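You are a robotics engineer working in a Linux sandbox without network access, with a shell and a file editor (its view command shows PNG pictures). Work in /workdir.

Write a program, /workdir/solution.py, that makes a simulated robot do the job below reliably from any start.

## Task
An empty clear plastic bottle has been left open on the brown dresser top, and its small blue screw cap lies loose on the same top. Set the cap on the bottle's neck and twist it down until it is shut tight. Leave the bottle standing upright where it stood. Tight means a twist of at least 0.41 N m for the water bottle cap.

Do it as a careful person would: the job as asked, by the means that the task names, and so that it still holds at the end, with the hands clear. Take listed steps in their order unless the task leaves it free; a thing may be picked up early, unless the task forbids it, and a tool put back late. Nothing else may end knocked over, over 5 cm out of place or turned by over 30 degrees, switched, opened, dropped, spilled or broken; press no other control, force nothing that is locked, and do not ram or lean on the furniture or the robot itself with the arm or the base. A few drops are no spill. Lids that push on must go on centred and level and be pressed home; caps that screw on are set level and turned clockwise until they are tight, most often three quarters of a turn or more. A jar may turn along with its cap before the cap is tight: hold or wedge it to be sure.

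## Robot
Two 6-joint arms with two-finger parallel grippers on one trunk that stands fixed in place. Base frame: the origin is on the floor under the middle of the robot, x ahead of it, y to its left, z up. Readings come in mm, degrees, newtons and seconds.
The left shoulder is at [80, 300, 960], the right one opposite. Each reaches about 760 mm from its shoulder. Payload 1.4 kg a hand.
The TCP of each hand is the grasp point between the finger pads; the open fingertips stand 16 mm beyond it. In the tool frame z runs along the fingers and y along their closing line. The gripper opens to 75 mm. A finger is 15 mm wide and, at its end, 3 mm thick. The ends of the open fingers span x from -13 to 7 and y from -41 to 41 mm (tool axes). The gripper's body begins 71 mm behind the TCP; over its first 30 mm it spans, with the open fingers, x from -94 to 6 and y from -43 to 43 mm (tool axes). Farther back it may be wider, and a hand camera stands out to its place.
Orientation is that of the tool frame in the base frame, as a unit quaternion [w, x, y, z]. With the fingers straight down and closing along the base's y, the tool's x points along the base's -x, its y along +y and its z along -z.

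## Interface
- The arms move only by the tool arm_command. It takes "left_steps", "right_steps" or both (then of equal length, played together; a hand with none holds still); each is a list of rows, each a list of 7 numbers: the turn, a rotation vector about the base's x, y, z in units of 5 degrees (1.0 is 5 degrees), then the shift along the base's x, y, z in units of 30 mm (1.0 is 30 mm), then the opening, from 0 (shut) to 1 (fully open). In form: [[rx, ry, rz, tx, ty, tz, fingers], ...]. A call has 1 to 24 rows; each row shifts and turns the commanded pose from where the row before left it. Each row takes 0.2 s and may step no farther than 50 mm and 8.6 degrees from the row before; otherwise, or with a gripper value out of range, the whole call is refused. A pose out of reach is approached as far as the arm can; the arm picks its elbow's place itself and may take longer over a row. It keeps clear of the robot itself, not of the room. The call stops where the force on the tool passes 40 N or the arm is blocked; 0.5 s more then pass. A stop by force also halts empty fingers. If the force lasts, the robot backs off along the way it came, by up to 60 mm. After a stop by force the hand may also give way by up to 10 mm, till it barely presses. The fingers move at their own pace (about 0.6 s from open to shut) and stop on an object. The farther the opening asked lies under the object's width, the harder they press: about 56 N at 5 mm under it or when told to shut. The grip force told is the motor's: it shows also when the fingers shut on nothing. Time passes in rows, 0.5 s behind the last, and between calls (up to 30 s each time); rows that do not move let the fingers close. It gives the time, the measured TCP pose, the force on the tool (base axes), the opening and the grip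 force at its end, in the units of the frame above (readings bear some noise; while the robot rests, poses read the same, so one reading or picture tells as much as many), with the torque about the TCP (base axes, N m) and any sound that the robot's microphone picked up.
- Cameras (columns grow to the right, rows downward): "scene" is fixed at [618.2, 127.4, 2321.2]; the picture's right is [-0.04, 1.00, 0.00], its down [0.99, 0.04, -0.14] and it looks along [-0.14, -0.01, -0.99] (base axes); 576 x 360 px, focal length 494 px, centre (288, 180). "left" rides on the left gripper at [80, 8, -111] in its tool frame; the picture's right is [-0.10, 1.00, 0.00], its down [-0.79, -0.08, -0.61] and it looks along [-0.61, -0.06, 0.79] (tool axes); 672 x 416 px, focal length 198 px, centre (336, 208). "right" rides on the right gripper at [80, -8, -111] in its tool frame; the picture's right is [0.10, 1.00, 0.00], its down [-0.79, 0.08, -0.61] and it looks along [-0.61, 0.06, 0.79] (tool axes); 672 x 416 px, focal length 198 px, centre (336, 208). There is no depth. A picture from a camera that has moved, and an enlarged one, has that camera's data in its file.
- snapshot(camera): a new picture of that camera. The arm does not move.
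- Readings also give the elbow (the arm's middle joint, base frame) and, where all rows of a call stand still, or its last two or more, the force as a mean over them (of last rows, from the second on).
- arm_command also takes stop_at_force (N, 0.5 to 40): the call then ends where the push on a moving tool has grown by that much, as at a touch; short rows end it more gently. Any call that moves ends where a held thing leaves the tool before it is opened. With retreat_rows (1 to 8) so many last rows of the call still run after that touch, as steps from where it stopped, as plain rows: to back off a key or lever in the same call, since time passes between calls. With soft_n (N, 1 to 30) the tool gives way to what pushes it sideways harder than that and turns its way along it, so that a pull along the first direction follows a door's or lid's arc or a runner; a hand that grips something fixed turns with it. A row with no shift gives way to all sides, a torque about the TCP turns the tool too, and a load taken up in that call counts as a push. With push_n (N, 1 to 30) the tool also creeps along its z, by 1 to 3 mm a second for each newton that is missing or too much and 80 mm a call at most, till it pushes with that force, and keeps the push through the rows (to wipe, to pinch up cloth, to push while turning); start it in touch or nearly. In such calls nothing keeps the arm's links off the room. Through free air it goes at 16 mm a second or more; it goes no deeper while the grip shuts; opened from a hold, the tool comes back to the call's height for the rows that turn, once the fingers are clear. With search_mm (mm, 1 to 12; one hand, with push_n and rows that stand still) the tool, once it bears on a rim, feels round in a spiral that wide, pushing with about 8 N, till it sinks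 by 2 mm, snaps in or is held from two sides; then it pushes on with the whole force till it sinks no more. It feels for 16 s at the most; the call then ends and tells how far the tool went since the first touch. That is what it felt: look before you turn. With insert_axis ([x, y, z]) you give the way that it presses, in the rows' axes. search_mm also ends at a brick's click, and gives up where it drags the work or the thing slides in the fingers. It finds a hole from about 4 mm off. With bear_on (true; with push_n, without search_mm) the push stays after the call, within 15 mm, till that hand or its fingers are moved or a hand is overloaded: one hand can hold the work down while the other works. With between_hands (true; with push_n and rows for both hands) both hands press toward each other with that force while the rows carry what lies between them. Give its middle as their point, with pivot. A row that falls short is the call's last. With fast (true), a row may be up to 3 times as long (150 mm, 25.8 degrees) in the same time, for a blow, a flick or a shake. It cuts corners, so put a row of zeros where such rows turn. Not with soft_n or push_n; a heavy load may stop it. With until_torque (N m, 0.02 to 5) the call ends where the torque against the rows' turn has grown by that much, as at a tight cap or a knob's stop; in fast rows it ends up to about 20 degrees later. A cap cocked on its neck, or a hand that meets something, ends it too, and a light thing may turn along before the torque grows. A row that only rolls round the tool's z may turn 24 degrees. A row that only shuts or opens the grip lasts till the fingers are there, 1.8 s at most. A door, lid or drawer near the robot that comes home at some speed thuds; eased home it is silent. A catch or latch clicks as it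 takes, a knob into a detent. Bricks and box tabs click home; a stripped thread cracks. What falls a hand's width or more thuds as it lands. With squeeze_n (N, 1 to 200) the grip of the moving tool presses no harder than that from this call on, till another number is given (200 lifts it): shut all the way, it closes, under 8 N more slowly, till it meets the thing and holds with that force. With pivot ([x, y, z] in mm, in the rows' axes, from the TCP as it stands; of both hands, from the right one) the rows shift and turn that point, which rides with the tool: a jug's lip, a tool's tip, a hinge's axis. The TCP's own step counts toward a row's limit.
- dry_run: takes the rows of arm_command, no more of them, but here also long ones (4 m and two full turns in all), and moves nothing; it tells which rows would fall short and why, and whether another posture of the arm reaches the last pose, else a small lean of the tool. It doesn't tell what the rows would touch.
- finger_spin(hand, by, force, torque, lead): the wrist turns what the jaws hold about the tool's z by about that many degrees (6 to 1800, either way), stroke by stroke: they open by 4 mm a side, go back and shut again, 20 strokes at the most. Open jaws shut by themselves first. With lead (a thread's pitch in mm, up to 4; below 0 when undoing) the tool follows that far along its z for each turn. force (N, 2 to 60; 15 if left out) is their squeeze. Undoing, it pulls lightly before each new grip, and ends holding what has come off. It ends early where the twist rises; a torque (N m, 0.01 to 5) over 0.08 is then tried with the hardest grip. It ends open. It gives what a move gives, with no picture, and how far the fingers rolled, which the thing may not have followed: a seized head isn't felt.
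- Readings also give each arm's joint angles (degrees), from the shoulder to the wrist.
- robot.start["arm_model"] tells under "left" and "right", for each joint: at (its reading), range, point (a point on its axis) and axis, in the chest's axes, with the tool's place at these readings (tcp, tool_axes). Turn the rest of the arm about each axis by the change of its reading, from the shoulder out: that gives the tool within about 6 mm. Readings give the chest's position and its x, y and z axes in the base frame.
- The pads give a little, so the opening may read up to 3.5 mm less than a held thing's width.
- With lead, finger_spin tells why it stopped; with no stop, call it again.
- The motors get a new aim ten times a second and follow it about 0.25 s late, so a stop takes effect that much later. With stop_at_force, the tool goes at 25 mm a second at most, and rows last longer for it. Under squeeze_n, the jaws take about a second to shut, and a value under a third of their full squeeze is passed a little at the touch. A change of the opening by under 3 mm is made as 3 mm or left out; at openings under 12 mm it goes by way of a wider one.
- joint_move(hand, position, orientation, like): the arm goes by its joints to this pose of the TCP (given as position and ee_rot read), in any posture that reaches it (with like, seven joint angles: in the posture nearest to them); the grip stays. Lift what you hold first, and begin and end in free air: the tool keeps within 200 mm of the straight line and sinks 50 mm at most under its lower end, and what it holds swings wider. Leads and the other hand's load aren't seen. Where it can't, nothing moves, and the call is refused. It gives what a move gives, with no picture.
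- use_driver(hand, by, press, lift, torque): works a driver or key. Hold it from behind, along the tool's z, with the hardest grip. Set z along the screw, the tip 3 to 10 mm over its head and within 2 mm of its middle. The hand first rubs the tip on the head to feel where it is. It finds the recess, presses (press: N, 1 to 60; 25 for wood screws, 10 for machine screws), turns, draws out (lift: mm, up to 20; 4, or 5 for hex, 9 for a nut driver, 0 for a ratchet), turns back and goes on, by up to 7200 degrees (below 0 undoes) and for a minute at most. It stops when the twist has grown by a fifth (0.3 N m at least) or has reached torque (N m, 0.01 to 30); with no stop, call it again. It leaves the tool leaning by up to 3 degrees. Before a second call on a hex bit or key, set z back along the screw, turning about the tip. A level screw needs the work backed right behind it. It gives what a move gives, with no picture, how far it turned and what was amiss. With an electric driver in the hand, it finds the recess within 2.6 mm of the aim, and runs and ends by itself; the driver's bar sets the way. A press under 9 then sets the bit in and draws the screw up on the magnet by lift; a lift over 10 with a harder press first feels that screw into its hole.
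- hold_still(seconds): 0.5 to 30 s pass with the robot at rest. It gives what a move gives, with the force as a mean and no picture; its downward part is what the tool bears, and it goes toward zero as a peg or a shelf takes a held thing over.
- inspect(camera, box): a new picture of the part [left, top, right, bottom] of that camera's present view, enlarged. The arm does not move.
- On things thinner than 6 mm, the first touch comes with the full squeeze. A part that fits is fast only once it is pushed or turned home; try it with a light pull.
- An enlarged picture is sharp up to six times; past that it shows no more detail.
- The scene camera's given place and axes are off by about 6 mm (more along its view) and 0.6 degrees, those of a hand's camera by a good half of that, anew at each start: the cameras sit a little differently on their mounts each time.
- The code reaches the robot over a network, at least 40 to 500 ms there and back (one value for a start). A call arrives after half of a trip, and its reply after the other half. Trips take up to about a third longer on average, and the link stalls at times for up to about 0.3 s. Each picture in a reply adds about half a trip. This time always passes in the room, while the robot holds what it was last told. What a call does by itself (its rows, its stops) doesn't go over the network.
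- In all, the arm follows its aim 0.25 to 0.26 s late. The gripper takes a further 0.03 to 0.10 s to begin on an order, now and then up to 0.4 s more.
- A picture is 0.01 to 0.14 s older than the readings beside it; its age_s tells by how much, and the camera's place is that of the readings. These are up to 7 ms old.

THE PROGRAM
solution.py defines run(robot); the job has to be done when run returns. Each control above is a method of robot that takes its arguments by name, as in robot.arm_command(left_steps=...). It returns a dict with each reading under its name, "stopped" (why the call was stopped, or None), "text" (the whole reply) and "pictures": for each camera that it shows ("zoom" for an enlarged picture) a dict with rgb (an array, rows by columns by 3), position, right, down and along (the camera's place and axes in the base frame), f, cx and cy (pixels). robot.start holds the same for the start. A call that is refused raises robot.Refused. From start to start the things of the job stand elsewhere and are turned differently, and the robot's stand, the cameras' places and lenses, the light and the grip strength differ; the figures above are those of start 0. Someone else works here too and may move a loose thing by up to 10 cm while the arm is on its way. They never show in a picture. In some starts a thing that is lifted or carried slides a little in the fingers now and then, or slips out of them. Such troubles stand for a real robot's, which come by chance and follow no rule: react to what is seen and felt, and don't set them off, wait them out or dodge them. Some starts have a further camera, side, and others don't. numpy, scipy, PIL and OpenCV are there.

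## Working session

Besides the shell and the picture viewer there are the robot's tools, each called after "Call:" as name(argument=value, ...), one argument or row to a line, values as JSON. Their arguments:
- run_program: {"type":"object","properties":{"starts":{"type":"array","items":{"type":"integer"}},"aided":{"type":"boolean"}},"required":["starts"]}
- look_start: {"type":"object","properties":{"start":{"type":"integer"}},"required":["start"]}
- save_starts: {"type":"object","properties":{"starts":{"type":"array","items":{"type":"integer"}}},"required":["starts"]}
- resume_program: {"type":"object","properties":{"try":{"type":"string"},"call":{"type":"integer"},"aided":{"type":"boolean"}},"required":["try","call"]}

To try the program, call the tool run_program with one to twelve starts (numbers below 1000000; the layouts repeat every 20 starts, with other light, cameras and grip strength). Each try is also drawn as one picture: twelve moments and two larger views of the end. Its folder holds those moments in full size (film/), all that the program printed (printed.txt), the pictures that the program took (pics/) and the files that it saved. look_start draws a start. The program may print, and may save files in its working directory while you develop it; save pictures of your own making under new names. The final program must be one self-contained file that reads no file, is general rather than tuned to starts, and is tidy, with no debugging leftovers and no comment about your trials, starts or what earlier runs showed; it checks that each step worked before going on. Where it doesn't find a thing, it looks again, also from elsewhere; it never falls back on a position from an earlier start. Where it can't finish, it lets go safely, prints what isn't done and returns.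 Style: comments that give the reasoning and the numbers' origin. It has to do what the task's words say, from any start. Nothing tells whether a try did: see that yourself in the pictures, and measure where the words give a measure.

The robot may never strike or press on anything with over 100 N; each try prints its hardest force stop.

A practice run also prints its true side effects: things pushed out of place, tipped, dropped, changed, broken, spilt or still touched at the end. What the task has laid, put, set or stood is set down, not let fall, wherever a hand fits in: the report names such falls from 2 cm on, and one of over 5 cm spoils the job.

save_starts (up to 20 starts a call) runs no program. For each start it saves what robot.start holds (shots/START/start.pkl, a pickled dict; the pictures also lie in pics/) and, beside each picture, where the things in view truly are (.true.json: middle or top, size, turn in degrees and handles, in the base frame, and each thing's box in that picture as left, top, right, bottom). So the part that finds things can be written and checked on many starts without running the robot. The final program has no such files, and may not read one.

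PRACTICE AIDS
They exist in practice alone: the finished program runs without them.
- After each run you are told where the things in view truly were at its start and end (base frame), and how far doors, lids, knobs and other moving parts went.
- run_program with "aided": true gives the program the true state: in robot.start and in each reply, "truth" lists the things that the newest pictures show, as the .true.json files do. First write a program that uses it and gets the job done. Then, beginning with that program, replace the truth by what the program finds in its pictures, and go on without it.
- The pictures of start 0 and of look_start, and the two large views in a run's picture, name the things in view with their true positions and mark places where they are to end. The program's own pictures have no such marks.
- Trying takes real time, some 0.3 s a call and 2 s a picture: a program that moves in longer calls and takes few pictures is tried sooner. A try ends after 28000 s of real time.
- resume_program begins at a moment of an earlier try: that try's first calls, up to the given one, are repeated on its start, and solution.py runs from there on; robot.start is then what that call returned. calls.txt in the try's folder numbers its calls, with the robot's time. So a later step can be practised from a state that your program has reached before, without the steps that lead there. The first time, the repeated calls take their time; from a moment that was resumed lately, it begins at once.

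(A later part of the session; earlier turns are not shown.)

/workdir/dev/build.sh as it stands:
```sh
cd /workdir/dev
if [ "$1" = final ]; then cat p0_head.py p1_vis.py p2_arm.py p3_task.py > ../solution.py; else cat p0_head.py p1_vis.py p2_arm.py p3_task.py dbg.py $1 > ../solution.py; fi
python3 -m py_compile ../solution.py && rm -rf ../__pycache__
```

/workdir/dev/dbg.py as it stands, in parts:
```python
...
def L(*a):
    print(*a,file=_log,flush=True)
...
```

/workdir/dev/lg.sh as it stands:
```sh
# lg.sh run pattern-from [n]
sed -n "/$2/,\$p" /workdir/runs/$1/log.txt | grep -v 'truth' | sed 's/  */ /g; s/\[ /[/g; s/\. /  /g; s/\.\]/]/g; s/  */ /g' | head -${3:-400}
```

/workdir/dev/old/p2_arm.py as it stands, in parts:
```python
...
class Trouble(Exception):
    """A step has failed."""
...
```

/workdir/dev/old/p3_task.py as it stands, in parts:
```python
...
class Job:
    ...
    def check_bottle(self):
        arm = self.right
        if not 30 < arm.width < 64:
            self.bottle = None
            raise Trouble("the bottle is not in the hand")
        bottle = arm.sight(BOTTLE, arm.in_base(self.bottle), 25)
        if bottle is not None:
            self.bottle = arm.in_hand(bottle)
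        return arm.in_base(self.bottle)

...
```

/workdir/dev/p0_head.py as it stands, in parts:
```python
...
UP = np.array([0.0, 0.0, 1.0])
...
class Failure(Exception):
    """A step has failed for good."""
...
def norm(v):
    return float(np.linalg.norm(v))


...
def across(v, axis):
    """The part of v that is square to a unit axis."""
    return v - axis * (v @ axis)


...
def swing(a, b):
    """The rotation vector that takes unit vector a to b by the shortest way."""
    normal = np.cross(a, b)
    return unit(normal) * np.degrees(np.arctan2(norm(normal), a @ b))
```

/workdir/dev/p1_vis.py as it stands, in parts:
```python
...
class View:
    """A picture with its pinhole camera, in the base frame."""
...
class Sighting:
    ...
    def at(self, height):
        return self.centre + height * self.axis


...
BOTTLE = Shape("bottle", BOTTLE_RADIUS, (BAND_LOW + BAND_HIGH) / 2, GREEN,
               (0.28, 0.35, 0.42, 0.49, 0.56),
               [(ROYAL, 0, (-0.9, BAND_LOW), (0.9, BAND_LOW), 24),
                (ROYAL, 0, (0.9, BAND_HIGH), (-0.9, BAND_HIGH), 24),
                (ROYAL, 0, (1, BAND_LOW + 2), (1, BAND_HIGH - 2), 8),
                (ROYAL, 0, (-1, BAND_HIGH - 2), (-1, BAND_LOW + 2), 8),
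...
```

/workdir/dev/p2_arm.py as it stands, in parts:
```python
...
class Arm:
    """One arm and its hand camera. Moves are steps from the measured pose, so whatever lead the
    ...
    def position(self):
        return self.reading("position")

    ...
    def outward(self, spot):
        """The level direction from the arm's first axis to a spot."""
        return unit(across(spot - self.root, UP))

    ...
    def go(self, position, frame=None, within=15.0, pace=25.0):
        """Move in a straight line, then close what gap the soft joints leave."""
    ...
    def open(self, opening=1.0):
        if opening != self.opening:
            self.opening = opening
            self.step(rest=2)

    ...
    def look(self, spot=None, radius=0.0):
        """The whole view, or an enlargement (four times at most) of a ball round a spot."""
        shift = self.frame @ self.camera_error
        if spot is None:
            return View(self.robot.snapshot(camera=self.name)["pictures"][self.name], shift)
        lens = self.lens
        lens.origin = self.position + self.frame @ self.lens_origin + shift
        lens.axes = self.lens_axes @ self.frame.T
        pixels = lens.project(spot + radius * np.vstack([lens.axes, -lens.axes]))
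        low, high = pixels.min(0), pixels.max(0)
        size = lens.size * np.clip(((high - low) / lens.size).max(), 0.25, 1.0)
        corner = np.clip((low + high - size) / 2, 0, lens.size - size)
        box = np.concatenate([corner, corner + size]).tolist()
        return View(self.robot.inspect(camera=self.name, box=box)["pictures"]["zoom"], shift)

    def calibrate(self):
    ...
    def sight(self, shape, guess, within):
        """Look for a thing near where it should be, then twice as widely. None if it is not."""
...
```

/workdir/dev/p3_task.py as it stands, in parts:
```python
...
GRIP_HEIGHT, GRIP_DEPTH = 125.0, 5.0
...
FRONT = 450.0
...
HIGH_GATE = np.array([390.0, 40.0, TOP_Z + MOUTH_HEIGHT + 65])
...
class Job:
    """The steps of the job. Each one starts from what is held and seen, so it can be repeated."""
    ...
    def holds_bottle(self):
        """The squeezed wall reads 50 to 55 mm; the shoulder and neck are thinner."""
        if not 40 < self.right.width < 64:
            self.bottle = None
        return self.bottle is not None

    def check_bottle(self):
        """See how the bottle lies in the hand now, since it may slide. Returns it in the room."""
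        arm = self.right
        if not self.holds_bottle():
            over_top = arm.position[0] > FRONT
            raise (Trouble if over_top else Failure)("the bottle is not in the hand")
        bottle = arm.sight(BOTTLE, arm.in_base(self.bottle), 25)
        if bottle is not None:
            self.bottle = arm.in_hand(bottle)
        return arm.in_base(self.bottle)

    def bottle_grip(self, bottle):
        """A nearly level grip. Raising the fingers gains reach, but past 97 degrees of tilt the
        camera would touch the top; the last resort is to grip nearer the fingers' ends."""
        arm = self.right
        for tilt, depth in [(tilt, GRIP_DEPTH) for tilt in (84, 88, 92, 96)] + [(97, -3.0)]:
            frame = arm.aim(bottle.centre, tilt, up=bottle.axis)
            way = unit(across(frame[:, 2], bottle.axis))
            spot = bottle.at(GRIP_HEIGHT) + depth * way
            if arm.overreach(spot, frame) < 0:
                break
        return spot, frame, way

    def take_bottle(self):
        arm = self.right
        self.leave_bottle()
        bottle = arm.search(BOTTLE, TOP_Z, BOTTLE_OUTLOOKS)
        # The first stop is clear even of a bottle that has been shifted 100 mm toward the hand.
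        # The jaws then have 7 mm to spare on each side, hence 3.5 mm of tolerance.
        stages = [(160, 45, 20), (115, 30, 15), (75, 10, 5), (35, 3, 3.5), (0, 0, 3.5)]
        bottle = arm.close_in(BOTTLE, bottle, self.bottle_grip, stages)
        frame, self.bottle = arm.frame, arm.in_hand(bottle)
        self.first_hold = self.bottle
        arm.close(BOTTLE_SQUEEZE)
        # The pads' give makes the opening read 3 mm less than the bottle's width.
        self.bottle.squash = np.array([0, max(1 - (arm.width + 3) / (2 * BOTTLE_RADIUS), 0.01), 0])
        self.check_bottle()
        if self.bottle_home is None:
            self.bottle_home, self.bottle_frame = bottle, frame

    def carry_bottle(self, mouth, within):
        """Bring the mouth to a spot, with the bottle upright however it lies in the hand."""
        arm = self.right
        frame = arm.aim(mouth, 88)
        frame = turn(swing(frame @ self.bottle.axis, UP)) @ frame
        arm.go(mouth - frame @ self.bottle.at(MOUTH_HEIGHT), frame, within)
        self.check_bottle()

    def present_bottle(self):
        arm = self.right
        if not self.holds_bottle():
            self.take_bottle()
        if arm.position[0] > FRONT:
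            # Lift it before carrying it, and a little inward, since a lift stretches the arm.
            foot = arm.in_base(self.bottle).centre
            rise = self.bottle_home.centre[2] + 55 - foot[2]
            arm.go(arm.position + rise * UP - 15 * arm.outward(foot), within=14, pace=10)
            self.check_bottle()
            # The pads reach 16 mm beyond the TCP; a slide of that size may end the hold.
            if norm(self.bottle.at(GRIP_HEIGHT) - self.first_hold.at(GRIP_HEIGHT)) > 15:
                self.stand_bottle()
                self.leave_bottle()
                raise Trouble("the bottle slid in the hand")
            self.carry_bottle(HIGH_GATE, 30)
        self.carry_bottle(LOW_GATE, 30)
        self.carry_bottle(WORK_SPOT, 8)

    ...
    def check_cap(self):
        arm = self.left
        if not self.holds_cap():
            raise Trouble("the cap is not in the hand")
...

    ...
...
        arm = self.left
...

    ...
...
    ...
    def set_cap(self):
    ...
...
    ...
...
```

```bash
            self.carry_bottle(HIGH_GATE, 30)
        self.carry_bottle(LOW_GATE, 30)
        self.carry_bottle(WORK_SPOT, 8)

    # ---- taking the cap

    def holds_cap(self):
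        """The 34 mm cap reads about 32.5 between the pads."""
        if not 27 < self.left.width < 38:
            self.cap = None
        return self.cap is not None

    def check_cap(self):
        arm = self.left
        if not self.holds_cap():
            raise Trouble("the cap is not in the hand")
        self.cap = arm.in_hand(arm.follow(CAP_HELD, arm.in_base(self.cap), 8))

    def cap_grip(self, cap):
        """A slanting grip, from which the camera sees both the rim and what lies under it. More
        tilt gains reach, but past 52 degrees the camera would touch the top. The TCP stays above
        and short of the cap's middle, so that the fingers end 3 mm above its rim."""
        arm = self.left
        for tilt in range(36, 53, 2):
            frame = arm.aim(cap.centre, tilt, up=cap.axis)
            spot = cap.at(10.5) - 4.0 * unit(across(frame[:, 2], cap.axis))
            if arm.overreach(spot, frame) < -5:
                break
        return spot, frame, frame[:, 2]

    def raise_left(self, height):
        """Go straight up to a height, if the hand is lower."""
        arm = self.left
        if arm.position[2] < height - 14:
            spot = np.array([*arm.position[:2], height])
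            arm.go(arm.drawn_in(spot, arm.frame, 10), within=14, pace=10)

    def take_cap(self):
        arm = self.left
        arm.open(CAP_OPENING)
        self.raise_left(TOP_Z + 100)
        cap = arm.search(CAP_FREE, TOP_Z + CAP_HEIGHT / 2, CAP_OUTLOOKS)
        # The fingers end 3 mm above the top, hence 2.5 mm of tolerance.
        cap = arm.close_in(CAP_FREE, cap, self.cap_grip, [(70, 15, 15), (25, 5, 4), (0, 0, 2.5)])
        self.cap_home, self.cap_frame, self.cap = cap, arm.frame, arm.in_hand(cap)
        arm.close(30)
        self.check_cap()

    def lay_cap_back(self):
        """Put a held cap down where it was taken, and open the hand."""
        arm, home = self.left, self.cap_home
        if self.seated is None and self.holds_cap():
            self.raise_left(home.centre[2] + 70)
            frame = turn(swing(self.cap_frame @ self.cap.axis, home.axis)) @ self.cap_frame
            for lift, within, pace in ((50, 12, 20), (10, 4, 6), (-1, 3, 6)):
                spot = home.at(lift) - frame @ self.cap.centre
                arm.go(arm.drawn_in(spot, frame, 0), frame, within, pace)
        arm.open(CAP_OPENING)
        self.cap = None

    # ---- setting the cap on

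    def gauge(self):
        """The height of the cap's rim over the mouth, and its offset from the neck's axis.
        Both come from one picture, so the errors of the arms and the camera drop out."""
        arm = self.left
        if not self.holds_cap():
            raise Trouble("the cap has left the hand")
        guess = arm.in_base(self.cap)
        for radius in (12.0, 37.0):
            half = (guess.centre - self.ring.centre) / 2
            view = arm.look(self.ring.centre + half, norm(half) + 8 + radius)
            cap = recognise(view, CAP_HELD, guess, radius / 2)
            # The cap's own rim is as blue and as wide as the ring, which must lie lower.
            ring = cap and recognise(
                view, RING, self.ring, radius,
                lambda ring: (cap.centre - ring.centre) @ cap.axis > CAP_HEIGHT / 2 + 3)
            if ring is not None:
                self.cap, self.ring = arm.in_hand(cap), ring
                offset = cap.at(-CAP_HEIGHT / 2) - ring.at(MOUTH_HEIGHT - RING_HEIGHT)
                return offset @ ring.axis, across(offset, ring.axis)
        raise Trouble("the cap and the neck are not both in view")

    def nudge(self, sideways, rise, lean, pace=3.0):
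        """Shift the cap's rim, lean the cap with its far side low, and gauge again."""
        arm, up = self.left, self.ring.axis
        cap = arm.in_base(self.cap)
        ahead = unit(across(arm.frame[:, 2], up))
        spin = swing(cap.axis, unit(up + np.tan(np.radians(lean)) * ahead))
        lever = arm.position - cap.at(-CAP_HEIGHT / 2)
        arm.move(sideways + rise * up + turn(spin) @ lever - lever, spin, pace, 3.0)
        return self.gauge()

    def hover_over_neck(self):
        """Bring the cap level, 60 mm over the mouth, which covers the two arms' errors."""
        arm = self.left
        self.raise_left(self.cap_home.centre[2] + 60)
        self.check_cap()
        bottle = self.check_bottle()
        over = bottle.at(MOUTH_HEIGHT + 60)
        frame = arm.aim(over, 45)
        frame = turn(swing(frame @ self.cap.axis, bottle.axis)) @ frame
        arm.go(over - frame @ self.cap.centre, frame, 12)
        self.check_cap()
        self.ring = arm.follow(RING, Sighting(bottle.at(RING_HEIGHT), bottle.axis), 45)

    def hook_cap(self):
        """The cap has 0.7 mm of play, less than a picture tells of depth. So it comes down
        leaning, 3.5 mm too far out, and is drawn back till its low far wall meets the neck and
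        centres it. The arms yield a mm to 0.15 N, so a pull of 30 mm is gentle."""
        lean, lead = 11.0, 3.5
        height, offset = self.gauge()
        ahead = unit(across(self.left.frame[:, 2], self.ring.axis))
        for goal, within, pace in ((22, 5.0, 8), (9, 1.3, 3)):
            for _ in range(8):
                height, offset = self.nudge(lead * ahead - offset, goal - height, lean, pace)
                if norm(lead * ahead - offset) < within and abs(goal - height) < 4:
                    break
        # Down till the rim rests on the mouth. Joints that stick and jump get 0.6 of each error.
        for _ in range(5):
            before, drop = height, np.clip(height + 2.5, 3, 6)
            height, offset = self.nudge(0.6 * (3 * ahead - offset), -drop, lean)
            if height < 0.5 or (height < 2 and before - height < 0.5):
                break
        # Back till it is centred, or drops in.
        pulled = 0.0
        while offset @ ahead > 0.3 and height > -4 and pulled < 30:
            height, offset = self.nudge(-4 * ahead - 0.6 * across(offset, ahead), -1.0, lean)
            pulled += 4
        # Level it and press. Once it is 4 mm in, the neck guides it and the pull can be let off.
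        for lean in (7, 4, 2, 0, 0, 0):
            if offset @ ahead < -4:
                break
            sideways = -1.5 * ahead - 0.6 * across(offset, ahead)
            if height < -4:
                sideways = 0.3 * pulled * ahead
            pulled -= sideways @ ahead
            height, offset = self.nudge(sideways, -3.5 if height > -8.5 else 0.0, lean, 2.0)
            if height < -7.5 and norm(swing(self.left.in_base(self.cap).axis, self.ring.axis)) < 3:
                break
        # Only a cap that is seen two thirds sunk, and centred, may be let go above the floor.
        if height > -6.5 or norm(offset) > 3:
            self.left.move(0.6 * pulled * ahead + 12 * self.ring.axis, pace=4)
            raise Trouble("the cap did not go onto the neck")

    def set_cap(self):
        self.check_bottle()
        if not self.holds_cap():
            self.take_cap()
        self.hover_over_neck()
        self.hook_cap()
        self.seated = self.left.in_base(self.cap)
        self.left.open(CAP_OPENING)

    # ---- tightening

    def lift_off_cap(self):
        """Open and rise 40 mm along the axis, which takes the fingertips above the cap."""
        arm = self.left
        if self.holds_cap():
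            self.seated = arm.in_base(self.cap)
        arm.open(CAP_OPENING)
        self.cap = None
        rise = 45 - (arm.position - self.seated.centre) @ self.seated.axis
        if rise > 12:
            arm.go(arm.position + rise * self.seated.axis, within=12, pace=12)

    def grip_from_above(self, roll):
        """Take the cap with the tool's z on its axis and the fingers' ends 2 mm above its rim."""
        arm = self.left
        self.lift_off_cap()
        # By way of roll 0, so that the wrist never takes the short way through its stop.
        for part in (0.0, roll):
            arm.go(self.seated.at(45), arm.aim(self.seated.centre, 0, part, self.seated.axis), 12)
        cap = self.seated = arm.follow(CAP_ABOVE, self.seated, 35)
        for height, within in ((22, 5), (10, 2)):
            for _ in range(7):
                error = cap.at(height) - arm.position
                spin = turn_of(arm.aim(cap.centre, 0, roll, cap.axis) @ arm.frame.T)
                if norm(error) < within and norm(spin) < 4:
                    break
                arm.move(error, spin, 8.0, 8.0)
                cap = self.seated = arm.follow(CAP_ABOVE, cap, 20)
        if norm(cap.at(10) - arm.position) > 5:
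            raise Trouble("the hand did not get round the cap")
        self.cap = arm.in_hand(cap)
        arm.close(CAP_SQUEEZE)
        if not self.holds_cap():
            raise Trouble("the fingers missed the cap")

    def twist(self, degrees, rate=8.0, **options):
        """Turn the gripped cap clockwise. Sinking 7 mm a turn, more than the thread's 4, keeps a
        light push on it. Returns whether the arm was stopped, and the twist at the two wrists."""
        arm = self.left
        axis, frame = arm.in_base(self.cap).axis, arm.frame
        stopped = arm.step(-0.02 * degrees * axis, -degrees * axis, rate=rate, **options)
        self.turned -= turn_of(arm.frame @ frame.T) @ axis
        return stopped, arm.reading("moment") @ axis, -self.right.reading("moment") @ axis

    def prove_tight(self):
        """Wind on by 3 degrees, some 0.2 N m, at a time. Joint friction can add a tenth or two to
        the turning wrist's reading, but not to the holding wrist's, so 0.6 and 0.5 leave a margin
        over 0.41. 0.85 at the turning wrist is enough alone. Then the wound-up arm is let off."""
        for _ in range(8):
            _, given, borne = self.twist(3, rate=1.5, rest=2)
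            tight = given > 0.85 or (given > 0.6 and borne > 0.5)
            if tight:
                break
        self.twist(-7, rate=4.0)
        return tight

    def stroke(self):
        """One grip's worth of turning, in parts that follow the axis. Returns whether tight."""
        self.grip_from_above(-HALF_STROKE)
        for _ in range(4):
            stopped, given, _ = self.twist(HALF_STROKE / 2, until_torque=0.45)
            if stopped or given > 0.45:
                return self.prove_tight()
        return False

    def straighten_bottle(self):
        """Twisting lets the bottle pivot between the right pads, which would cost reach on the
        way back. While the left hand holds the cap, the right one turns back round the bottle."""
        arm = self.right
        for _ in range(3):
            bottle = self.check_bottle()
            angle = swing(self.first_hold.axis, self.bottle.axis)[1]
            if abs(angle) < 2:
                break
            arm.move(np.zeros(3), angle * arm.frame[:, 1], rate=2.0)
            self.bottle = arm.in_hand(bottle)

    def gap_under_cap(self):
        """Look at the closed neck from the side. None if the ring cannot be made out."""
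        arm = self.left
        self.lift_off_cap()
        cap = self.seated
        arm.go(cap.at(45), arm.aim(cap.centre, 0, 0, cap.axis), 15)
        spot = cap.at(25) - 35 * arm.outward(cap.centre)
        arm.go(spot, arm.aim(cap.centre, 50, up=cap.axis), 12)
        cap = arm.sight(CAP_FREE, cap, 25)
        return cap and ring_gap(arm.look(cap.at(-6), 25), cap)

    def tighten(self):
        """Twist till the cap is tight, and make sure that it is down and has not just jammed."""
        self.check_bottle()
        if self.jammed:
            # Turning back lets a cocked cap drop into its thread.
            self.grip_from_above(HALF_STROKE)
            for _ in range(4):
                self.twist(-HALF_STROKE / 2)
            self.jammed = False
        # Two strokes should do; six are over two and a half turns.
        if not any(self.stroke() for _ in range(6)):
            raise Trouble("the cap did not come tight")
        self.straighten_bottle()
        gap = self.gap_under_cap()
        self.jammed = self.turned < LEAST_TURN if gap is None else gap > WIDEST_GAP
        if self.jammed:
            raise Trouble("the cap jammed before it was down")

    # ---- putting the bottle back

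    def stand_bottle(self):
        """Carry the bottle to its spot and lower it till the top bears it."""
        arm, home = self.right, self.bottle_home
        self.check_bottle()
        if arm.position[0] < FRONT:
            self.carry_bottle(LOW_GATE, 30)
            self.carry_bottle(HIGH_GATE, 15)
        # With the hand posed as when it took the bottle, the arm's errors are the same again.
        for lift, within, pace in ((50, 10, 20), (18, 5, 6), (6, 4, 6)):
            frame = turn(swing(self.bottle_frame @ self.bottle.axis, home.axis)) @ self.bottle_frame
            spot = home.at(lift) - frame @ self.bottle.centre
            arm.go(arm.drawn_in(spot, frame, -4), frame, within, pace)
            self.check_bottle()
        # Friction hides so light a touch in the force. It shows as a hand that no longer follows,
        # for three steps on end, with the foot at the top's height.
        pushed = 0.0
        for _ in range(15):
            before = arm.position
            arm.move(-3 * home.axis, pace=2)
            sunk = (before - arm.position) @ home.axis
            pushed = pushed + 3 - sunk if sunk < 1.5 else 0.0
            if pushed > 7 and (arm.in_base(self.bottle).centre - home.centre) @ home.axis < 5:
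                return
        raise Trouble("the bottle did not come to rest on the top")

    def leave_bottle(self):
        """Open the right hand and draw it back, with the fingers centred on a bottle just let go."""
        arm = self.right
        spot, bottle = arm.position, self.holds_bottle() and self.check_bottle()
        arm.open()
        self.bottle = None
        if bottle:
            unsqueezed = Sighting(bottle.centre, bottle.axis)
            spot = (arm.sight(BOTTLE, unsqueezed, 25) or bottle).at(GRIP_HEIGHT)
        if spot[0] > FRONT:
            way = unit(across(arm.frame[:, 2], UP))
            arm.go(spot - 30 * way + 10 * UP, within=8, pace=8)
            arm.go(spot - 120 * way + 35 * UP, within=20, pace=15)

    def return_bottle(self):
        arm, home = self.right, self.bottle_home
        if self.holds_bottle():
            self.stand_bottle()
        self.leave_bottle()
        if home is None:
            return
        # From 120 mm away, the hand's error may shift the bottle by 20 mm and lean it by 10 degrees.
        bottle = arm.sight(BOTTLE, home, 30)
        if bottle is None or norm(across(bottle.at(GRIP_HEIGHT) - home.at(GRIP_HEIGHT), UP)) > 30:
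            self.take_bottle()
            raise Trouble("the bottle was not on its spot")
        if norm(swing(bottle.axis, home.axis)) > 15:
            raise Failure("the bottle does not stand upright")

    # ---- the whole

    def close_bottle(self):
        attempt(2, self.prepare)
        attempt(4, self.present_bottle)
        # Three misses with one grip suggest that the cap lies badly in the fingers: take it anew.
        attempt(3, lambda: attempt(3, self.set_cap), self.lay_cap_back)
        attempt(4, self.tighten)

    def clear_left(self):
        self.lay_cap_back()
        self.raise_left(TOP_Z + 100)
        self.park_left()


def run(robot):
    job = Job(robot)
    undone = []
    # Whatever becomes of the closing, both things are then set down and the hands drawn clear.
    for stage, times, action in (("closing the bottle", 1, job.close_bottle),
                                 ("clearing the left hand", 3, job.clear_left),
                                 ("standing the bottle back", 4, job.return_bottle)):
        try:
            attempt(times, action)
        except (Failure, robot.Refused) as failure:
            undone.append(f"{stage} ({failure})")
    if undone:
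        print("Not done: " + "; ".join(undone) + ".")
    else:
        print("Done: the cap is tight and the bottle stands where it stood.")
E
python3 - <<'E'
s=open('dbg.py').read()
s=s.replace("_wrap(Job,'inspect_cap',lambda s,r:L('      GAP',r))","_wrap(Job,'gap_under_cap',lambda s,r:L('      GAP',r,'TURNED %.0f'%s.turned))")
s=s.replace("isinstance(f.f_locals.get('self'),Job) and","isinstance(f.f_locals.get('self'),Job) and")
open('dbg.py','w').write(s)
s=open('sm.py').read()
a=s.index("    tw=sum");b=s.index("    q={}")
s=s[:a]+"    tw=([float(l.split('TURNED')[1]) for l in T if 'TURNED' in l] or [0])[-1]\n"+s[b:]
s=s.replace("'minq',{k[-4:]:min(v) for k,v in q.items()}","'q',*[f'{k[-4:]}{min(v)}' for k,v in q.items()],'slide',sl")
s=s.replace("    el=[","    B=np.array([np.fromstring(l.split('[')[1].split(']')[0],sep=' ') for l in T if 'INHAND bottle' in l]);sl=(B[-1]-B[0]).round()[[0,2]] if len(B) else None\n    el=[")
open('sm.py','w').write(s)
E
sh build.sh final; awk 'length>100{print FILENAME": "FNR": "length}' ../solution.py; python3 -m pyflakes ../solution.py 2>&1 | head; wc -l ../solution.py; python3 v9.py | head -3;  python3 replay.py 023_start35:103 023_start35:104 021_start14:53
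```

```text
../solution.py: 1030: 101
../solution.py: 1050: 101
python3.13: No module named pyflakes
1087 ../solution.py
022_start14 left [array([148., 224.]), array([557., 189.])] [ 5.48 -2.33 -1.8 ] [-0.04 -0.   -0.02]
022_start14 right [array([115., 166.]), array([546., 201.])] [-0.99  0.37  3.31] [ 0.43 -0.    0.25]
022_start2 left [array([138., 221.]), array([548., 185.])] [ 4.42 -0.33 -1.84] [ 0.17 -0.    0.1 ]
023_start35:103 BOTTLE direct q0.16 [ 3.25 -2.07  1.83] False rec (array([-14.65, -22.86,  -7.68]), np.float64(0.7586206896551724))
023_start35:104 BOTTLE direct q0.23 [ -3.51 -10.97  -6.72] False rec (array([-14.71, -22.66,  -7.59]), np.float64(0.7672413793103449))
021_start14:53 CAP_HELD direct q1.00 [-1.92  0.7   0.28] True rec (array([-2.26,  0.81,  0.5 ]), np.float64(0.8333333333333334))
021_start14:53 RING direct q1.00 [  7.63  -2.68 -10.32] True rec (array([  7.82,  -2.75, -10.52]), np.float64(1.0))
```

```bash
cd /workdir/dev && python3 - <<'E'
def rep(s,a,b):
    assert s.count(a)==1,(s.count(a),a)
    return s.replace(a,b)
s=open('p3_task.py').read()
s=rep(s,'''            over_top = arm.position[0] > FRONT
            raise (Trouble if over_top else Failure)("the bottle is not in the hand")
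''','''            raise Trouble("the bottle is not in the hand")
''')
s=rep(s,'''            self.bottle_home, self.bottle_frame = bottle, frame

''','''            self.bottle_home, self.bottle_frame = bottle, frame
        # Lift it clear, and a little inward, since a lift stretches the arm.
        arm.go(arm.position + 55 * UP - 15 * arm.outward(bottle.centre), within=14, pace=10)
        self.check_bottle()
        # The pads reach 16 mm beyond the TCP; a slide of that size may end the hold.
        if norm(self.bottle.at(GRIP_HEIGHT) - self.first_hold.at(GRIP_HEIGHT)) > 15:
            self.stand_bottle()
            self.leave_bottle()
            raise Trouble("the bottle slid in the hand")

''')
a=s.index("            # Lift it before carrying it");b=s.index("            self.carry_bottle(HIGH_GATE, 30)")
s=s[:a]+s[b:]
s=rep(s,'''    def present_bottle(self):
        arm = self.right
        if not self.holds_bottle():
            self.take_bottle()
        if arm.position[0] > FRONT:
''','''    def present_bottle(self):
        if not self.holds_bottle():
            self.take_bottle()
        if self.right.position[0] > FRONT:
''')
s=rep(s,'''    def bottle_grip(self''','''    def need_bottle(self):
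        """In front of the dresser, a bottle that leaves the hand is on the floor, out of reach."""
        if not self.holds_bottle():
            raise Failure("the bottle has dropped")

    def bottle_grip(self''')
s=rep(s,'''    def set_cap(self):
        self.check_bottle()
''','''    def set_cap(self):
        self.need_bottle()
''')
s=rep(s,'''jammed."""
        self.check_bottle()
''','''jammed."""
        self.need_bottle()
''')
s=rep(s,"self.raise_left(self.cap_home.centre[2] + 60)\n        self.check_cap()","self.raise_left(arm.position[2] + 50)\n        self.check_cap()")
s=rep(s,'"""Open and rise 40 mm along the axis, which takes the fingertips above the cap."""','"""Open, and rise along the axis till the fingertips are above the cap."""')
s=rep(s,'"""Open the right hand and draw it back, with the fingers centred on a bottle just let go."""','"""Open the right hand and draw it back, keeping it centred on a bottle just let go."""')
a=s.index("    def return_bottle(self):");b=s.index("    # ---- the whole")
s=s[:a]+'''    def bottle_is_home(self):
        """From 120 mm back, the hand's error may seem to shift it 20 mm and lean it 10 degrees."""
        home = self.bottle_home
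        bottle = self.right.sight(BOTTLE, home, 30)
        return (bottle is not None and norm(swing(bottle.axis, home.axis)) < 15
                and norm(across(bottle.at(GRIP_HEIGHT) - home.at(GRIP_HEIGHT), UP)) < 30)

    def return_bottle(self):
        if not self.holds_bottle():
            self.leave_bottle()
            if self.bottle_home is None or self.bottle_is_home():
                return
            self.take_bottle()
        self.stand_bottle()
        self.leave_bottle()
        if not self.bottle_is_home():
            raise Trouble("the bottle is not seen standing on its spot")

'''+s[b:]
open('p3_task.py','w').write(s)
s=open('p2_arm.py').read()
s=rep(s,'''        shift = self.frame @ self.camera_error
        if spot is None:
            return View(self.robot.snapshot(camera=self.name)["pictures"][self.name], shift)
''','''        shift = self.frame @ self.camera_error
        if spot is None:
            self.readings.update(self.robot.snapshot(camera=self.name))
            return View(self.readings["pictures"][self.name], shift)
''')
s=rep(s,'''        return View(self.robot.inspect(camera=self.name, box=box)["pictures"]["zoom"], shift)
''','''        self.readings.update(self.robot.inspect(camera=self.name, box=box))
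        return View(self.readings["pictures"]["zoom"], shift)
''')
open('p2_arm.py','w').write(s)
E
cat > inj.py <<'E'

# ---- dev fault injection (chosen by the start's first reading so that each start differs)
_n={}
def _once(k,times=1):
    _n[k]=_n.get(k,0)+1
    return _n[k]<=times
_search=Arm.search
def _s(self,shape,*a):
    t=_search(self,shape,*a)
    if _once('search'+shape.name):
        t.centre=t.centre+(np.array([70,-65,0]) if shape.name=='bottle' else np.array([-60,75,0]));L('INJ shifted',shape.name)
    return t
Arm.search=_s
_hook=Job.hook_cap
def _h(self):
    if _once('hook',3): self.gauge();raise Trouble('INJ miss')
    return _hook(self)
Job.hook_cap=_h
_gap=Job.gap_under_cap
def _g(self):
    r=_gap(self)
    return 6.5 if _once('gap') else r
Job.gap_under_cap=_g
_home=Job.bottle_is_home
def _b(self):
    r=_home(self);L('HOME',r)
    return False if _once('home',2) else r
Job.bottle_is_home=_b
E
sh build.sh inj.py
```

```text
(no output)
```

Call:
run_program(
  starts=[11,4,35],
  aided=true,
)

```text
start 11: the program ran to its end; ended at 337 s after 321 calls; force stops 0; side effects: none; picture: runs/024_start11/film.png
truly, at the start (base frame, mm): water bottle middle [741.0, 6.0, 1033.0], turned 105.0 degrees; water bottle cap middle [620.0, 220.0, 930.0], turned -180.0 degrees; walnut middle [641.0, -388.0, 938.0], turned 110.0 degrees; walnut middle [661.0, -347.0, 939.0], turned 123.0 degrees; walnut middle [658.0, -418.0, 942.0], turned 42.0 degrees; nut bowl middle [690.0, -381.0, 940.0], turned -180.0 degrees; walnut middle [699.0, -347.0, 941.0], turned -21.0 degrees; walnut middle [697.0, -385.0, 941.0], turned 25.0 degrees; dresser top drawer middle [663.0, 170.0, 785.0], slid to 0.0 (shut 0.0, open 300.0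); walnut middle [709.0, -416.0, 939.0], turned 60.0 degrees; walnut middle [731.0, -365.0, 942.0], turned -129.0 degrees; sideboard left door middle [520.0, -248.0, 515.0], turned to 0.0 degrees (shut 0.0, open 95.0); dresser third drawer middle [663.0, 170.0, 592.0], slid to 0.0 (shut 0.0, open 300.0); pomegranate middle [726.0, -580.0, 957.0], turned -175.0 degrees; pomegranate middle [672.0, -643.0, 953.0], turned 114.0 degrees
truly, at the end (base frame, mm): water bottle middle [743.0, 7.0, 1034.0], turned 104.0 degrees; water bottle cap middle [743.0, 7.0, 1141.0], turned -122.0 degrees; mulberries tin lid middle [879.0, -1.0, 1025.0], turned to -0.0 degrees (shut 0.0, open 115.0); nougat tin lid middle [879.0, -111.0, 1025.0], turned to -0.0 degrees (shut 0.0, open 115.0); mulberries tin middle [880.0, -1.0, 972.0], turned -90.0 degrees; nougat tin middle [880.0, -111.0, 972.0], turned -90.0 degrees; raisins tin lid middle [879.0, 109.0, 1025.0], turned to -0.0 degrees (shut 0.0, open 115.0); rock sugar tin lid middle [879.0, -221.0, 1025.0], turned to -0.0 degrees (shut 0.0, open 115.0); raisins tin middle [880.0, 109.0, 972.0], turned -90.0 degrees; rock sugar tin middle [880.0, -221.0, 972.0], turned -90.0 degrees; walnut middle [661.0, -347.0, 939.0], turned 123.0 degrees; walnut middle [699.0, -347.0, 941.0], turned -21.0 degrees; store light switch middle [570.0, 586.0, 1250.0], turned to 7.0 degrees (shut -7.0, open 7.0); pistachios tin lid middle [879.0, 219.0, 1025.0], turned to -0.0 degrees (shut 0.0, open 115.0); dresser top drawer middle [663.0, 170.0, 785.0], slid to 0.0 (shut 0.0, open 300.0); walnut middle [731.0, -365.0, 942.0], turned -129.0 degrees
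truly, parts that move: dresser top drawer slides from 0 (shut) to 300 (open) mm: 0 at the start, 0 to 0 on the way, 0 at the end; sideboard left door turns from 0 (shut) to 95 (open) degrees: 0 at the start, 0 to 0 on the way, 0 at the end; dresser third drawer slides from 0 (shut) to 300 (open) mm: 0 at the start, 0 to 0 on the way, 0 at the end; store light switch turns from -7 (shut) to 7 (open) degrees: 7 at the start, 7 to 7 on the way, 7 at the end; nougat tin lid turns from 0 (shut) to 115 (open) degrees: -0 at the start, -0 to -0 on the way, -0 at the end; rock sugar tin lid turns from 0 (shut) to 115 (open) degrees: -0 at the start, -0 to -0 on the way, -0 at the end; mulberries tin lid turns from 0 (shut) to 115 (open) degrees: -0 at the start, -0 to -0 on the way, -0 at the end; melon seeds tin lid turns from 0 (shut) to 115 (open) degrees: -0 at the start, -0 to -0 on the way, -0 at the end
Trying again: the bottle was lost from view.
Trying again: the cap was lost from view.
Trying again: INJ miss.
Trying again: INJ miss.
Trying again: INJ miss.
Trying again: the cap jammed before it was down.
Trying again: the bottle is not seen standing on its spot.
Done: the cap is tight and the bottle stands where it stood.

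start 4: the program ran to its end; ended at 342 s after 292 calls; force stops 0; side effects: none; picture: runs/024_start4/film.png
truly, at the start (base frame, mm): water bottle middle [540.0, -6.0, 1033.0], turned 111.0 degrees; water bottle cap middle [620.0, 220.0, 930.0], turned -180.0 degrees; walnut middle [641.0, -387.0, 938.0], turned 110.0 degrees; walnut middle [661.0, -346.0, 939.0], turned 123.0 degrees; walnut middle [658.0, -417.0, 942.0], turned 42.0 degrees; nut bowl middle [690.0, -380.0, 940.0], turned -180.0 degrees; walnut middle [699.0, -346.0, 941.0], turned -21.0 degrees; dresser top drawer middle [663.0, 170.0, 785.0], slid to 0.0 (shut 0.0, open 300.0); walnut middle [697.0, -384.0, 941.0], turned 25.0 degrees; walnut middle [709.0, -415.0, 939.0], turned 60.0 degrees; walnut middle [731.0, -364.0, 942.0], turned -129.0 degrees; sideboard left door middle [520.0, -248.0, 515.0], turned to 0.0 degrees (shut 0.0, open 95.0); dresser third drawer middle [663.0, 170.0, 592.0], slid to 0.0 (shut 0.0, open 300.0); pomegranate middle [726.0, -579.0, 957.0], turned -175.0 degrees; pomegranate middle [672.0, -642.0, 953.0], turned 114.0 degrees
truly, at the end (base frame, mm): water bottle middle [544.0, -5.0, 1034.0], turned 109.0 degrees; water bottle cap middle [543.0, -5.0, 1141.0], turned -117.0 degrees; store light switch middle [570.0, 586.0, 1250.0], turned to 7.0 degrees (shut -7.0, open 7.0); walnut middle [661.0, -346.0, 939.0], turned 123.0 degrees; walnut middle [641.0, -387.0, 938.0], turned 110.0 degrees; walnut middle [699.0, -346.0, 941.0], turned -21.0 degrees; nut bowl middle [690.0, -380.0, 940.0], turned -180.0 degrees; walnut middle [697.0, -384.0, 941.0], turned 25.0 degrees; walnut middle [658.0, -417.0, 942.0], turned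 42.0 degrees; walnut middle [731.0, -364.0, 942.0], turned -129.0 degrees; nougat tin lid middle [879.0, -110.0, 1025.0], turned to -0.0 degrees (shut 0.0, open 115.0); dresser top drawer middle [663.0, 170.0, 785.0], slid to 0.0 (shut 0.0, open 300.0); mulberries tin lid middle [879.0, 0.0, 1025.0], turned to -0.0 degrees (shut 0.0, open 115.0)
truly, parts that move: dresser top drawer slides from 0 (shut) to 300 (open) mm: 0 at the start, 0 to 0 on the way, 0 at the end; sideboard left door turns from 0 (shut) to 95 (open) degrees: 0 at the start, 0 to 0 on the way, 0 at the end; dresser third drawer slides from 0 (shut) to 300 (open) mm: 0 at the start, 0 to 0 on the way, 0 at the end; store light switch turns from -7 (shut) to 7 (open) degrees: 7 at the start, 7 to 7 on the way, 7 at the end; nougat tin lid turns from 0 (shut) to 115 (open) degrees: -0 at the start, -0 to -0 on the way, -0 at the end; rock sugar tin lid turns from 0 (shut) to 115 (open) degrees: -0 at the start, -0 to -0 on the way, -0 at the end; mulberries tin lid turns from 0 (shut) to 115 (open) degrees: -0 at the start, -0 to -0 on the way, -0 at the end; raisins tin lid turns from 0 (shut) to 115 (open) degrees: -0 at the start, -0 to -0 on the way, -0 at the end
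Trying again: INJ miss.
Trying again: INJ miss.
Trying again: INJ miss.
Trying again: the cap jammed before it was down.
Trying again: the bottle is not seen standing on its spot.
Done: the cap is tight and the bottle stands where it stood.

start 35: the program ran to its end; ended at 319 s after 288 calls; force stops 0; side effects: none; picture: runs/024_start35/film.png
truly, at the start (base frame, mm): water bottle middle [631.0, 86.0, 1033.0], turned -38.0 degrees; water bottle cap middle [670.0, 270.0, 930.0], turned -180.0 degrees; walnut middle [691.0, -246.0, 938.0], turned 110.0 degrees; walnut middle [708.0, -276.0, 942.0], turned 42.0 degrees; walnut middle [711.0, -205.0, 939.0], turned 123.0 degrees; dresser top drawer middle [713.0, 220.0, 785.0], slid to 0.0 (shut 0.0, open 300.0); nut bowl middle [740.0, -239.0, 940.0], turned -180.0 degrees; walnut middle [747.0, -243.0, 941.0], turned 25.0 degrees; walnut middle [759.0, -274.0, 939.0], turned 60.0 degrees; walnut middle [749.0, -205.0, 941.0], turned -21.0 degrees; pomegranate middle [722.0, -501.0, 953.0], turned 114.0 degrees; walnut middle [781.0, -223.0, 942.0], turned -129.0 degrees; pomegranate middle [776.0, -438.0, 957.0], turned -175.0 degrees; pomegranate bowl middle [760.0, -509.0, 948.0], turned -180.0 degrees; sideboard left door middle [570.0, -198.0, 515.0], turned to 0.0 degrees (shut 0.0, open 95.0); dresser third drawer middle [713.0, 220.0, 592.0], slid to 0.0 (shut 0.0, open 300.0)
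truly, at the end (base frame, mm): water bottle middle [632.0, 86.0, 1034.0], turned -44.0 degrees; water bottle cap middle [632.0, 86.0, 1141.0], turned -120.0 degrees; walnut middle [711.0, -205.0, 939.0], turned 123.0 degrees; walnut middle [691.0, -246.0, 938.0], turned 110.0 degrees; walnut middle [749.0, -205.0, 941.0], turned -21.0 degrees; nut bowl middle [740.0, -239.0, 940.0], turned -180.0 degrees; walnut middle [747.0, -243.0, 941.0], turned 25.0 degrees; walnut middle [708.0, -276.0, 942.0], turned 42.0 degrees; walnut middle [781.0, -223.0, 942.0], turned -129.0 degrees; walnut middle [759.0, -274.0, 939.0], turned 60.0 degrees; nougat tin lid middle [929.0, 31.0, 1025.0], turned to -0.0 degrees (shut 0.0, open 115.0); dresser top drawer middle [713.0, 220.0, 785.0], slid to 0.0 (shut 0.0, open 300.0); rock sugar tin lid middle [929.0, -79.0, 1025.0], turned to -0.0 degrees (shut 0.0, open 115.0); nougat tin middle [930.0, 31.0, 972.0], turned -90.0 degrees; mulberries tin lid middle [929.0, 141.0, 1025.0], turned to -0.0 degrees (shut 0.0, open 115.0); rock sugar tin middle [930.0, -79.0, 972.0], turned -90.0 degrees
truly, parts that move: dresser top drawer slides from 0 (shut) to 300 (open) mm: 0 at the start, 0 to 0 on the way, 0 at the end; sideboard left door turns from 0 (shut) to 95 (open) degrees: 0 at the start, 0 to 0 on the way, 0 at the end; dresser third drawer slides from 0 (shut) to 300 (open) mm: 0 at the start, 0 to 0 on the way, 0 at the end; store light switch turns from -7 (shut) to 7 (open) degrees: 7 at the start, 7 to 7 on the way, 7 at the end; rock sugar tin lid turns from 0 (shut) to 115 (open) degrees: -0 at the start, -0 to -0 on the way, -0 at the end; nougat tin lid turns from 0 (shut) to 115 (open) degrees: -0 at the start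, -0 to -0 on the way, -0 at the end; melon seeds tin lid turns from 0 (shut) to 115 (open) degrees: -0 at the start, -0 to -0 on the way, -0 at the end; mulberries tin lid turns from 0 (shut) to 115 (open) degrees: -0 at the start, -0 to -0 on the way, -0 at the end
Trying again: INJ miss.
Trying again: INJ miss.
Trying again: INJ miss.
Trying again: the cap jammed before it was down.
Trying again: the bottle is not seen standing on its spot.
Done: the cap is tight and the bottle stands where it stood.
```

```bash
cd /workdir/dev && python3 sm.py 024 | cut -c1-210; grep -h -E 'GAP|HOME' ../runs/024*/log.txt; for r in ../runs/024*; do grep -E 'stand_bottle r cmd' $r/log.txt | sed 's/  */ /g; s/.*cmd/cmd/; s/\[ /[/g; s/el[0-9]* Mz.*//' | awk -F'[][]' '{print "cmd",$2," got",$6," p",$10," F",$12}' | head -14 | tail -9; echo; done; sh lg.sh 024_start11 'lay_cap_back' 12 | cut -c1-150
```

```text
024_start11 gauges 15 ['-8.8 [0.2 0.1]'] turn 264 Mz ['0.72', '-0.55'] GAP 4.20 GAP 3.90 minel 40 NONE 4 q TTLE0.58 FREE0.85 HELD0.88 RING0.93 BOVE0.9 slide [1. 1.] cal 2 Trying again: the bottle was lost from 
024_start35 gauges 13 ['-9.5 [-0.3 0.4]'] turn 268 Mz ['0.76', '-0.66'] GAP 4.20 GAP 4.20 minel 37 NONE 2 q TTLE0.76 FREE0.86 HELD0.86 RING1.0 BOVE0.89 slide [ 2. -0.] cal 2 Trying again: INJ miss. Trying again
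024_start4 gauges 16 ['-9.6 [-0.8 0.7]'] turn 262 Mz ['0.73', '-0.63'] GAP 4.00 GAP 4.00 minel 46 NONE 2 q TTLE0.66 FREE0.91 HELD0.93 RING0.97 BOVE0.89 slide [-0. -1.] cal 2 Trying again: INJ miss. Trying again
      GAP 4.200000000000001 TURNED 263
      GAP 3.900000000000001 TURNED 264
HOME True
HOME True
HOME True
      GAP 4.200000000000001 TURNED 257
      GAP 4.200000000000001 TURNED 268
HOME True
HOME True
HOME True
      GAP 4.000000000000001 TURNED 264
      GAP 4.000000000000001 TURNED 262
HOME True
HOME True
HOME True
cmd 0.1 0.3 -3.   got 0.4 0.7 -3.4  p 724. 8. 1074.  F -4. -2. 0.
cmd 0.1 0.3 -3.   got 1. 1.4 -2.9  p 726. 10. 1071.  F -5. -2. 1.
cmd 0.1 0.3 -3.   got 0.5 0.5 0.5  p 726. 10. 1071.  F 6. 2. 2.
cmd 0.1 0.3 -3.   got 1. 0.3 0.2  p 727. 10. 1071.  F 8. 4. 3.
cmd 0.1 0.3 -3.   got 0.1 0.3 0.3  p 727. 11. 1072.  F 12. 5. 5.
cmd 5.5 -1.9 -6.9  got 0.8 -2.6 6.   p 719. 5. 1134.  F -4. -1. -1.
cmd 4.7 0.7 -12.9  got 1.7 0.5 -2.2  p 720. 5. 1132.  F -12. -5. -2.
cmd 3. 0.2 -10.7  got 2.5 0.4 -10.8  p 723. 6. 1121.  F 1. 1. 0.
cmd 8.5 6.6 -31.7  got 9.8 5.3 -29.3  p 733. 11. 1092.  F -2. -2. 1.

cmd -0.1 -0.1 -3.   got 0.2 0.1 -5.2  p 638. 75. 1047.  F 1. 1. 2.
cmd -0.1 -0.1 -3.   got 1.6 0.5 -0.1  p 639. 75. 1047.  F 4. 3. 3.
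cmd -0.1 -0.1 -3.   got 1.5 1. -0.2  p 641. 76. 1046.  F 7. 4. 4.
cmd -0.1 -0.1 -3.   got 0.7 0. -0.6  p 641. 76. 1046.  F -3. -0. 1.
cmd 18.6 11. -5.6  got 14.9 7.6 19.6  p 645. 81. 1107.  F -7. -5. -3.
cmd 3.7 3.4 -25.2  got 4.6 2.9 -29.3  p 650. 84. 1078.  F -4. -3. 0.
cmd -0.6 -1.2 -26.5  got 0. -0.3 -32.5  p 650. 83. 1046.  F 3. 3. 1.
cmd -0.6 -0.9 6.   got 0.4 0.1 0.2  p 650. 83. 1046.  F 2. 2. -1.
cmd -1. -1. 5.8  got -0.3 0.8 0.5  p 650. 84. 1046.  F 0. 0. -3.

cmd -0.1 -0.1 -3.   got 0.2 -0.8 -3.1  p 555. -5. 1036.  F 2. 1. 2.
cmd -0.1 -0.1 -3.   got 0.5 0.6 -0.5  p 555. -5. 1035.  F 0. 1. 3.
cmd -0.1 -0.1 -3.   got 0. 0.6 0.   p 555. -4. 1035.  F 3. 2. 3.
cmd -0.1 -0.1 -3.   got 0.6 -0.6 0.2  p 556. -5. 1035.  F 0. 0. 3.
cmd 9.7 8.9 -5.1  got 6.2 6.1 6.1  p 551. -6. 1098.  F -6. -5. -2.
cmd 3.5 2.8 -11.2  got 4.5 2. -11.9  p 556. -4. 1086.  F -8. -4. -3.
cmd -1. -1.1 -31.1  got 0.3 0.5 -24.9  p 556. -3. 1061.  F -2. -1. 0.
cmd -1.3 -1.6 -6.2  got -2. -0.6 -6.5  p 554. -4. 1054.  F -2. -1. -2.
cmd -0.6 -0.1 -11.6  got -0.2 -0.4 -10.4  p 554. -4. 1044.  F -1. 0. -1.

#85 t92 lay_cap_back l cmd [221.8 15 -20.8] [4.2 2.6 8.5] got [219.8 11.6 -18 ] [3.9 2.1 7.8] p [594 215 986] w32.6 F [-2 1 -1] el45 Mz -0.02 -0.01 
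#86 t94 lay_cap_back l cmd [20 3.3 -42.6] [0.3 0.5 0.7] got [19.7 2.3 -39 ] [0.4 0.2 0.8] p [614 218 947] w32.6 F [-3 0 1] el45 Mz -0.02 -0.03 
#87 t95 lay_cap_back l cmd [2.8 1.4 -14.6] [-0 0.3 -0.1] got [3.5 2.3 -13.9] [0.1 0.2 0.3] p [617 220 933] w32.6 F [-1 -1 3] el46 Mz 0.0 -0.04 
#88 t96 lay_cap_back l cmd [0 0 0] [0 0 0] got [0.8 3.5 0.7] [0.5 -0 0.2] p [618 224 934] w59.8 F [-4 0 0] el46 Mz 0.03 -0.08 
#89 t99 set_cap/take_cap/raise_left l cmd [-50.2 6.9 87.9] [0 0 0] got [-50 7.1 67.5] [0.1 1.9 -0.1] p [568 231 1002] w59.8 F [2 0 -2] el49 Mz -0.03 -
#90 t100 set_cap/take_cap/raise_left l cmd [-0.2 -0.2 20.4] [-0.1 -1.9 0.1] got [-0.4 -1.1 24.1] [-0.3 -2 0.1] p [568 230 1026] w59.8 F [2 1 1] el45 M
#91 t103 set_cap/take_cap l cmd [-147.5 10.5 94.3] [-6.1 -9.1 -2.7] got [-143.4 9.3 102.1] [-5.9 -10.6 -2.7] p [424 239 1128] w59.8 F [4 -1 4] el81 Mz
#93 CAP_FREE [613 234.3 909.9] d [2 -0.1 -1.9] ax [2.7 -4.7] q1.00
#94 t106 set_cap/take_cap l cmd [148 -6.1 -133.6] [5.5 10 3.6] got [142.9 -7.5 -131.4] [4.7 10.4 3.2] p [567 231 996] w59.8 F [-6 1 -2] el58 Mz 0.0 -0
#95 CAP_FREE [617.8 224 919.8] d [4.8 -10.2 9.9] ax [3.1 -4.3] q0.97
#96 t107 set_cap/take_cap l cmd [10.5 -7.5 8 ] [0.3 0.1 -0.7] got [11.4 -3.8 8.2] [0.5 -0 0 ] p [578 228 1005] w59.8 F [-13 3 -6] el49 Mz -0.06 -0.04 
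#97 CAP_FREE [616.8 222.3 920.6] d [-0.9 -1.7 0.8] ax [3.1 -4.4] q0.97
```

```bash
cd /workdir/dev && sh build.sh
```

```text
(no output)
```

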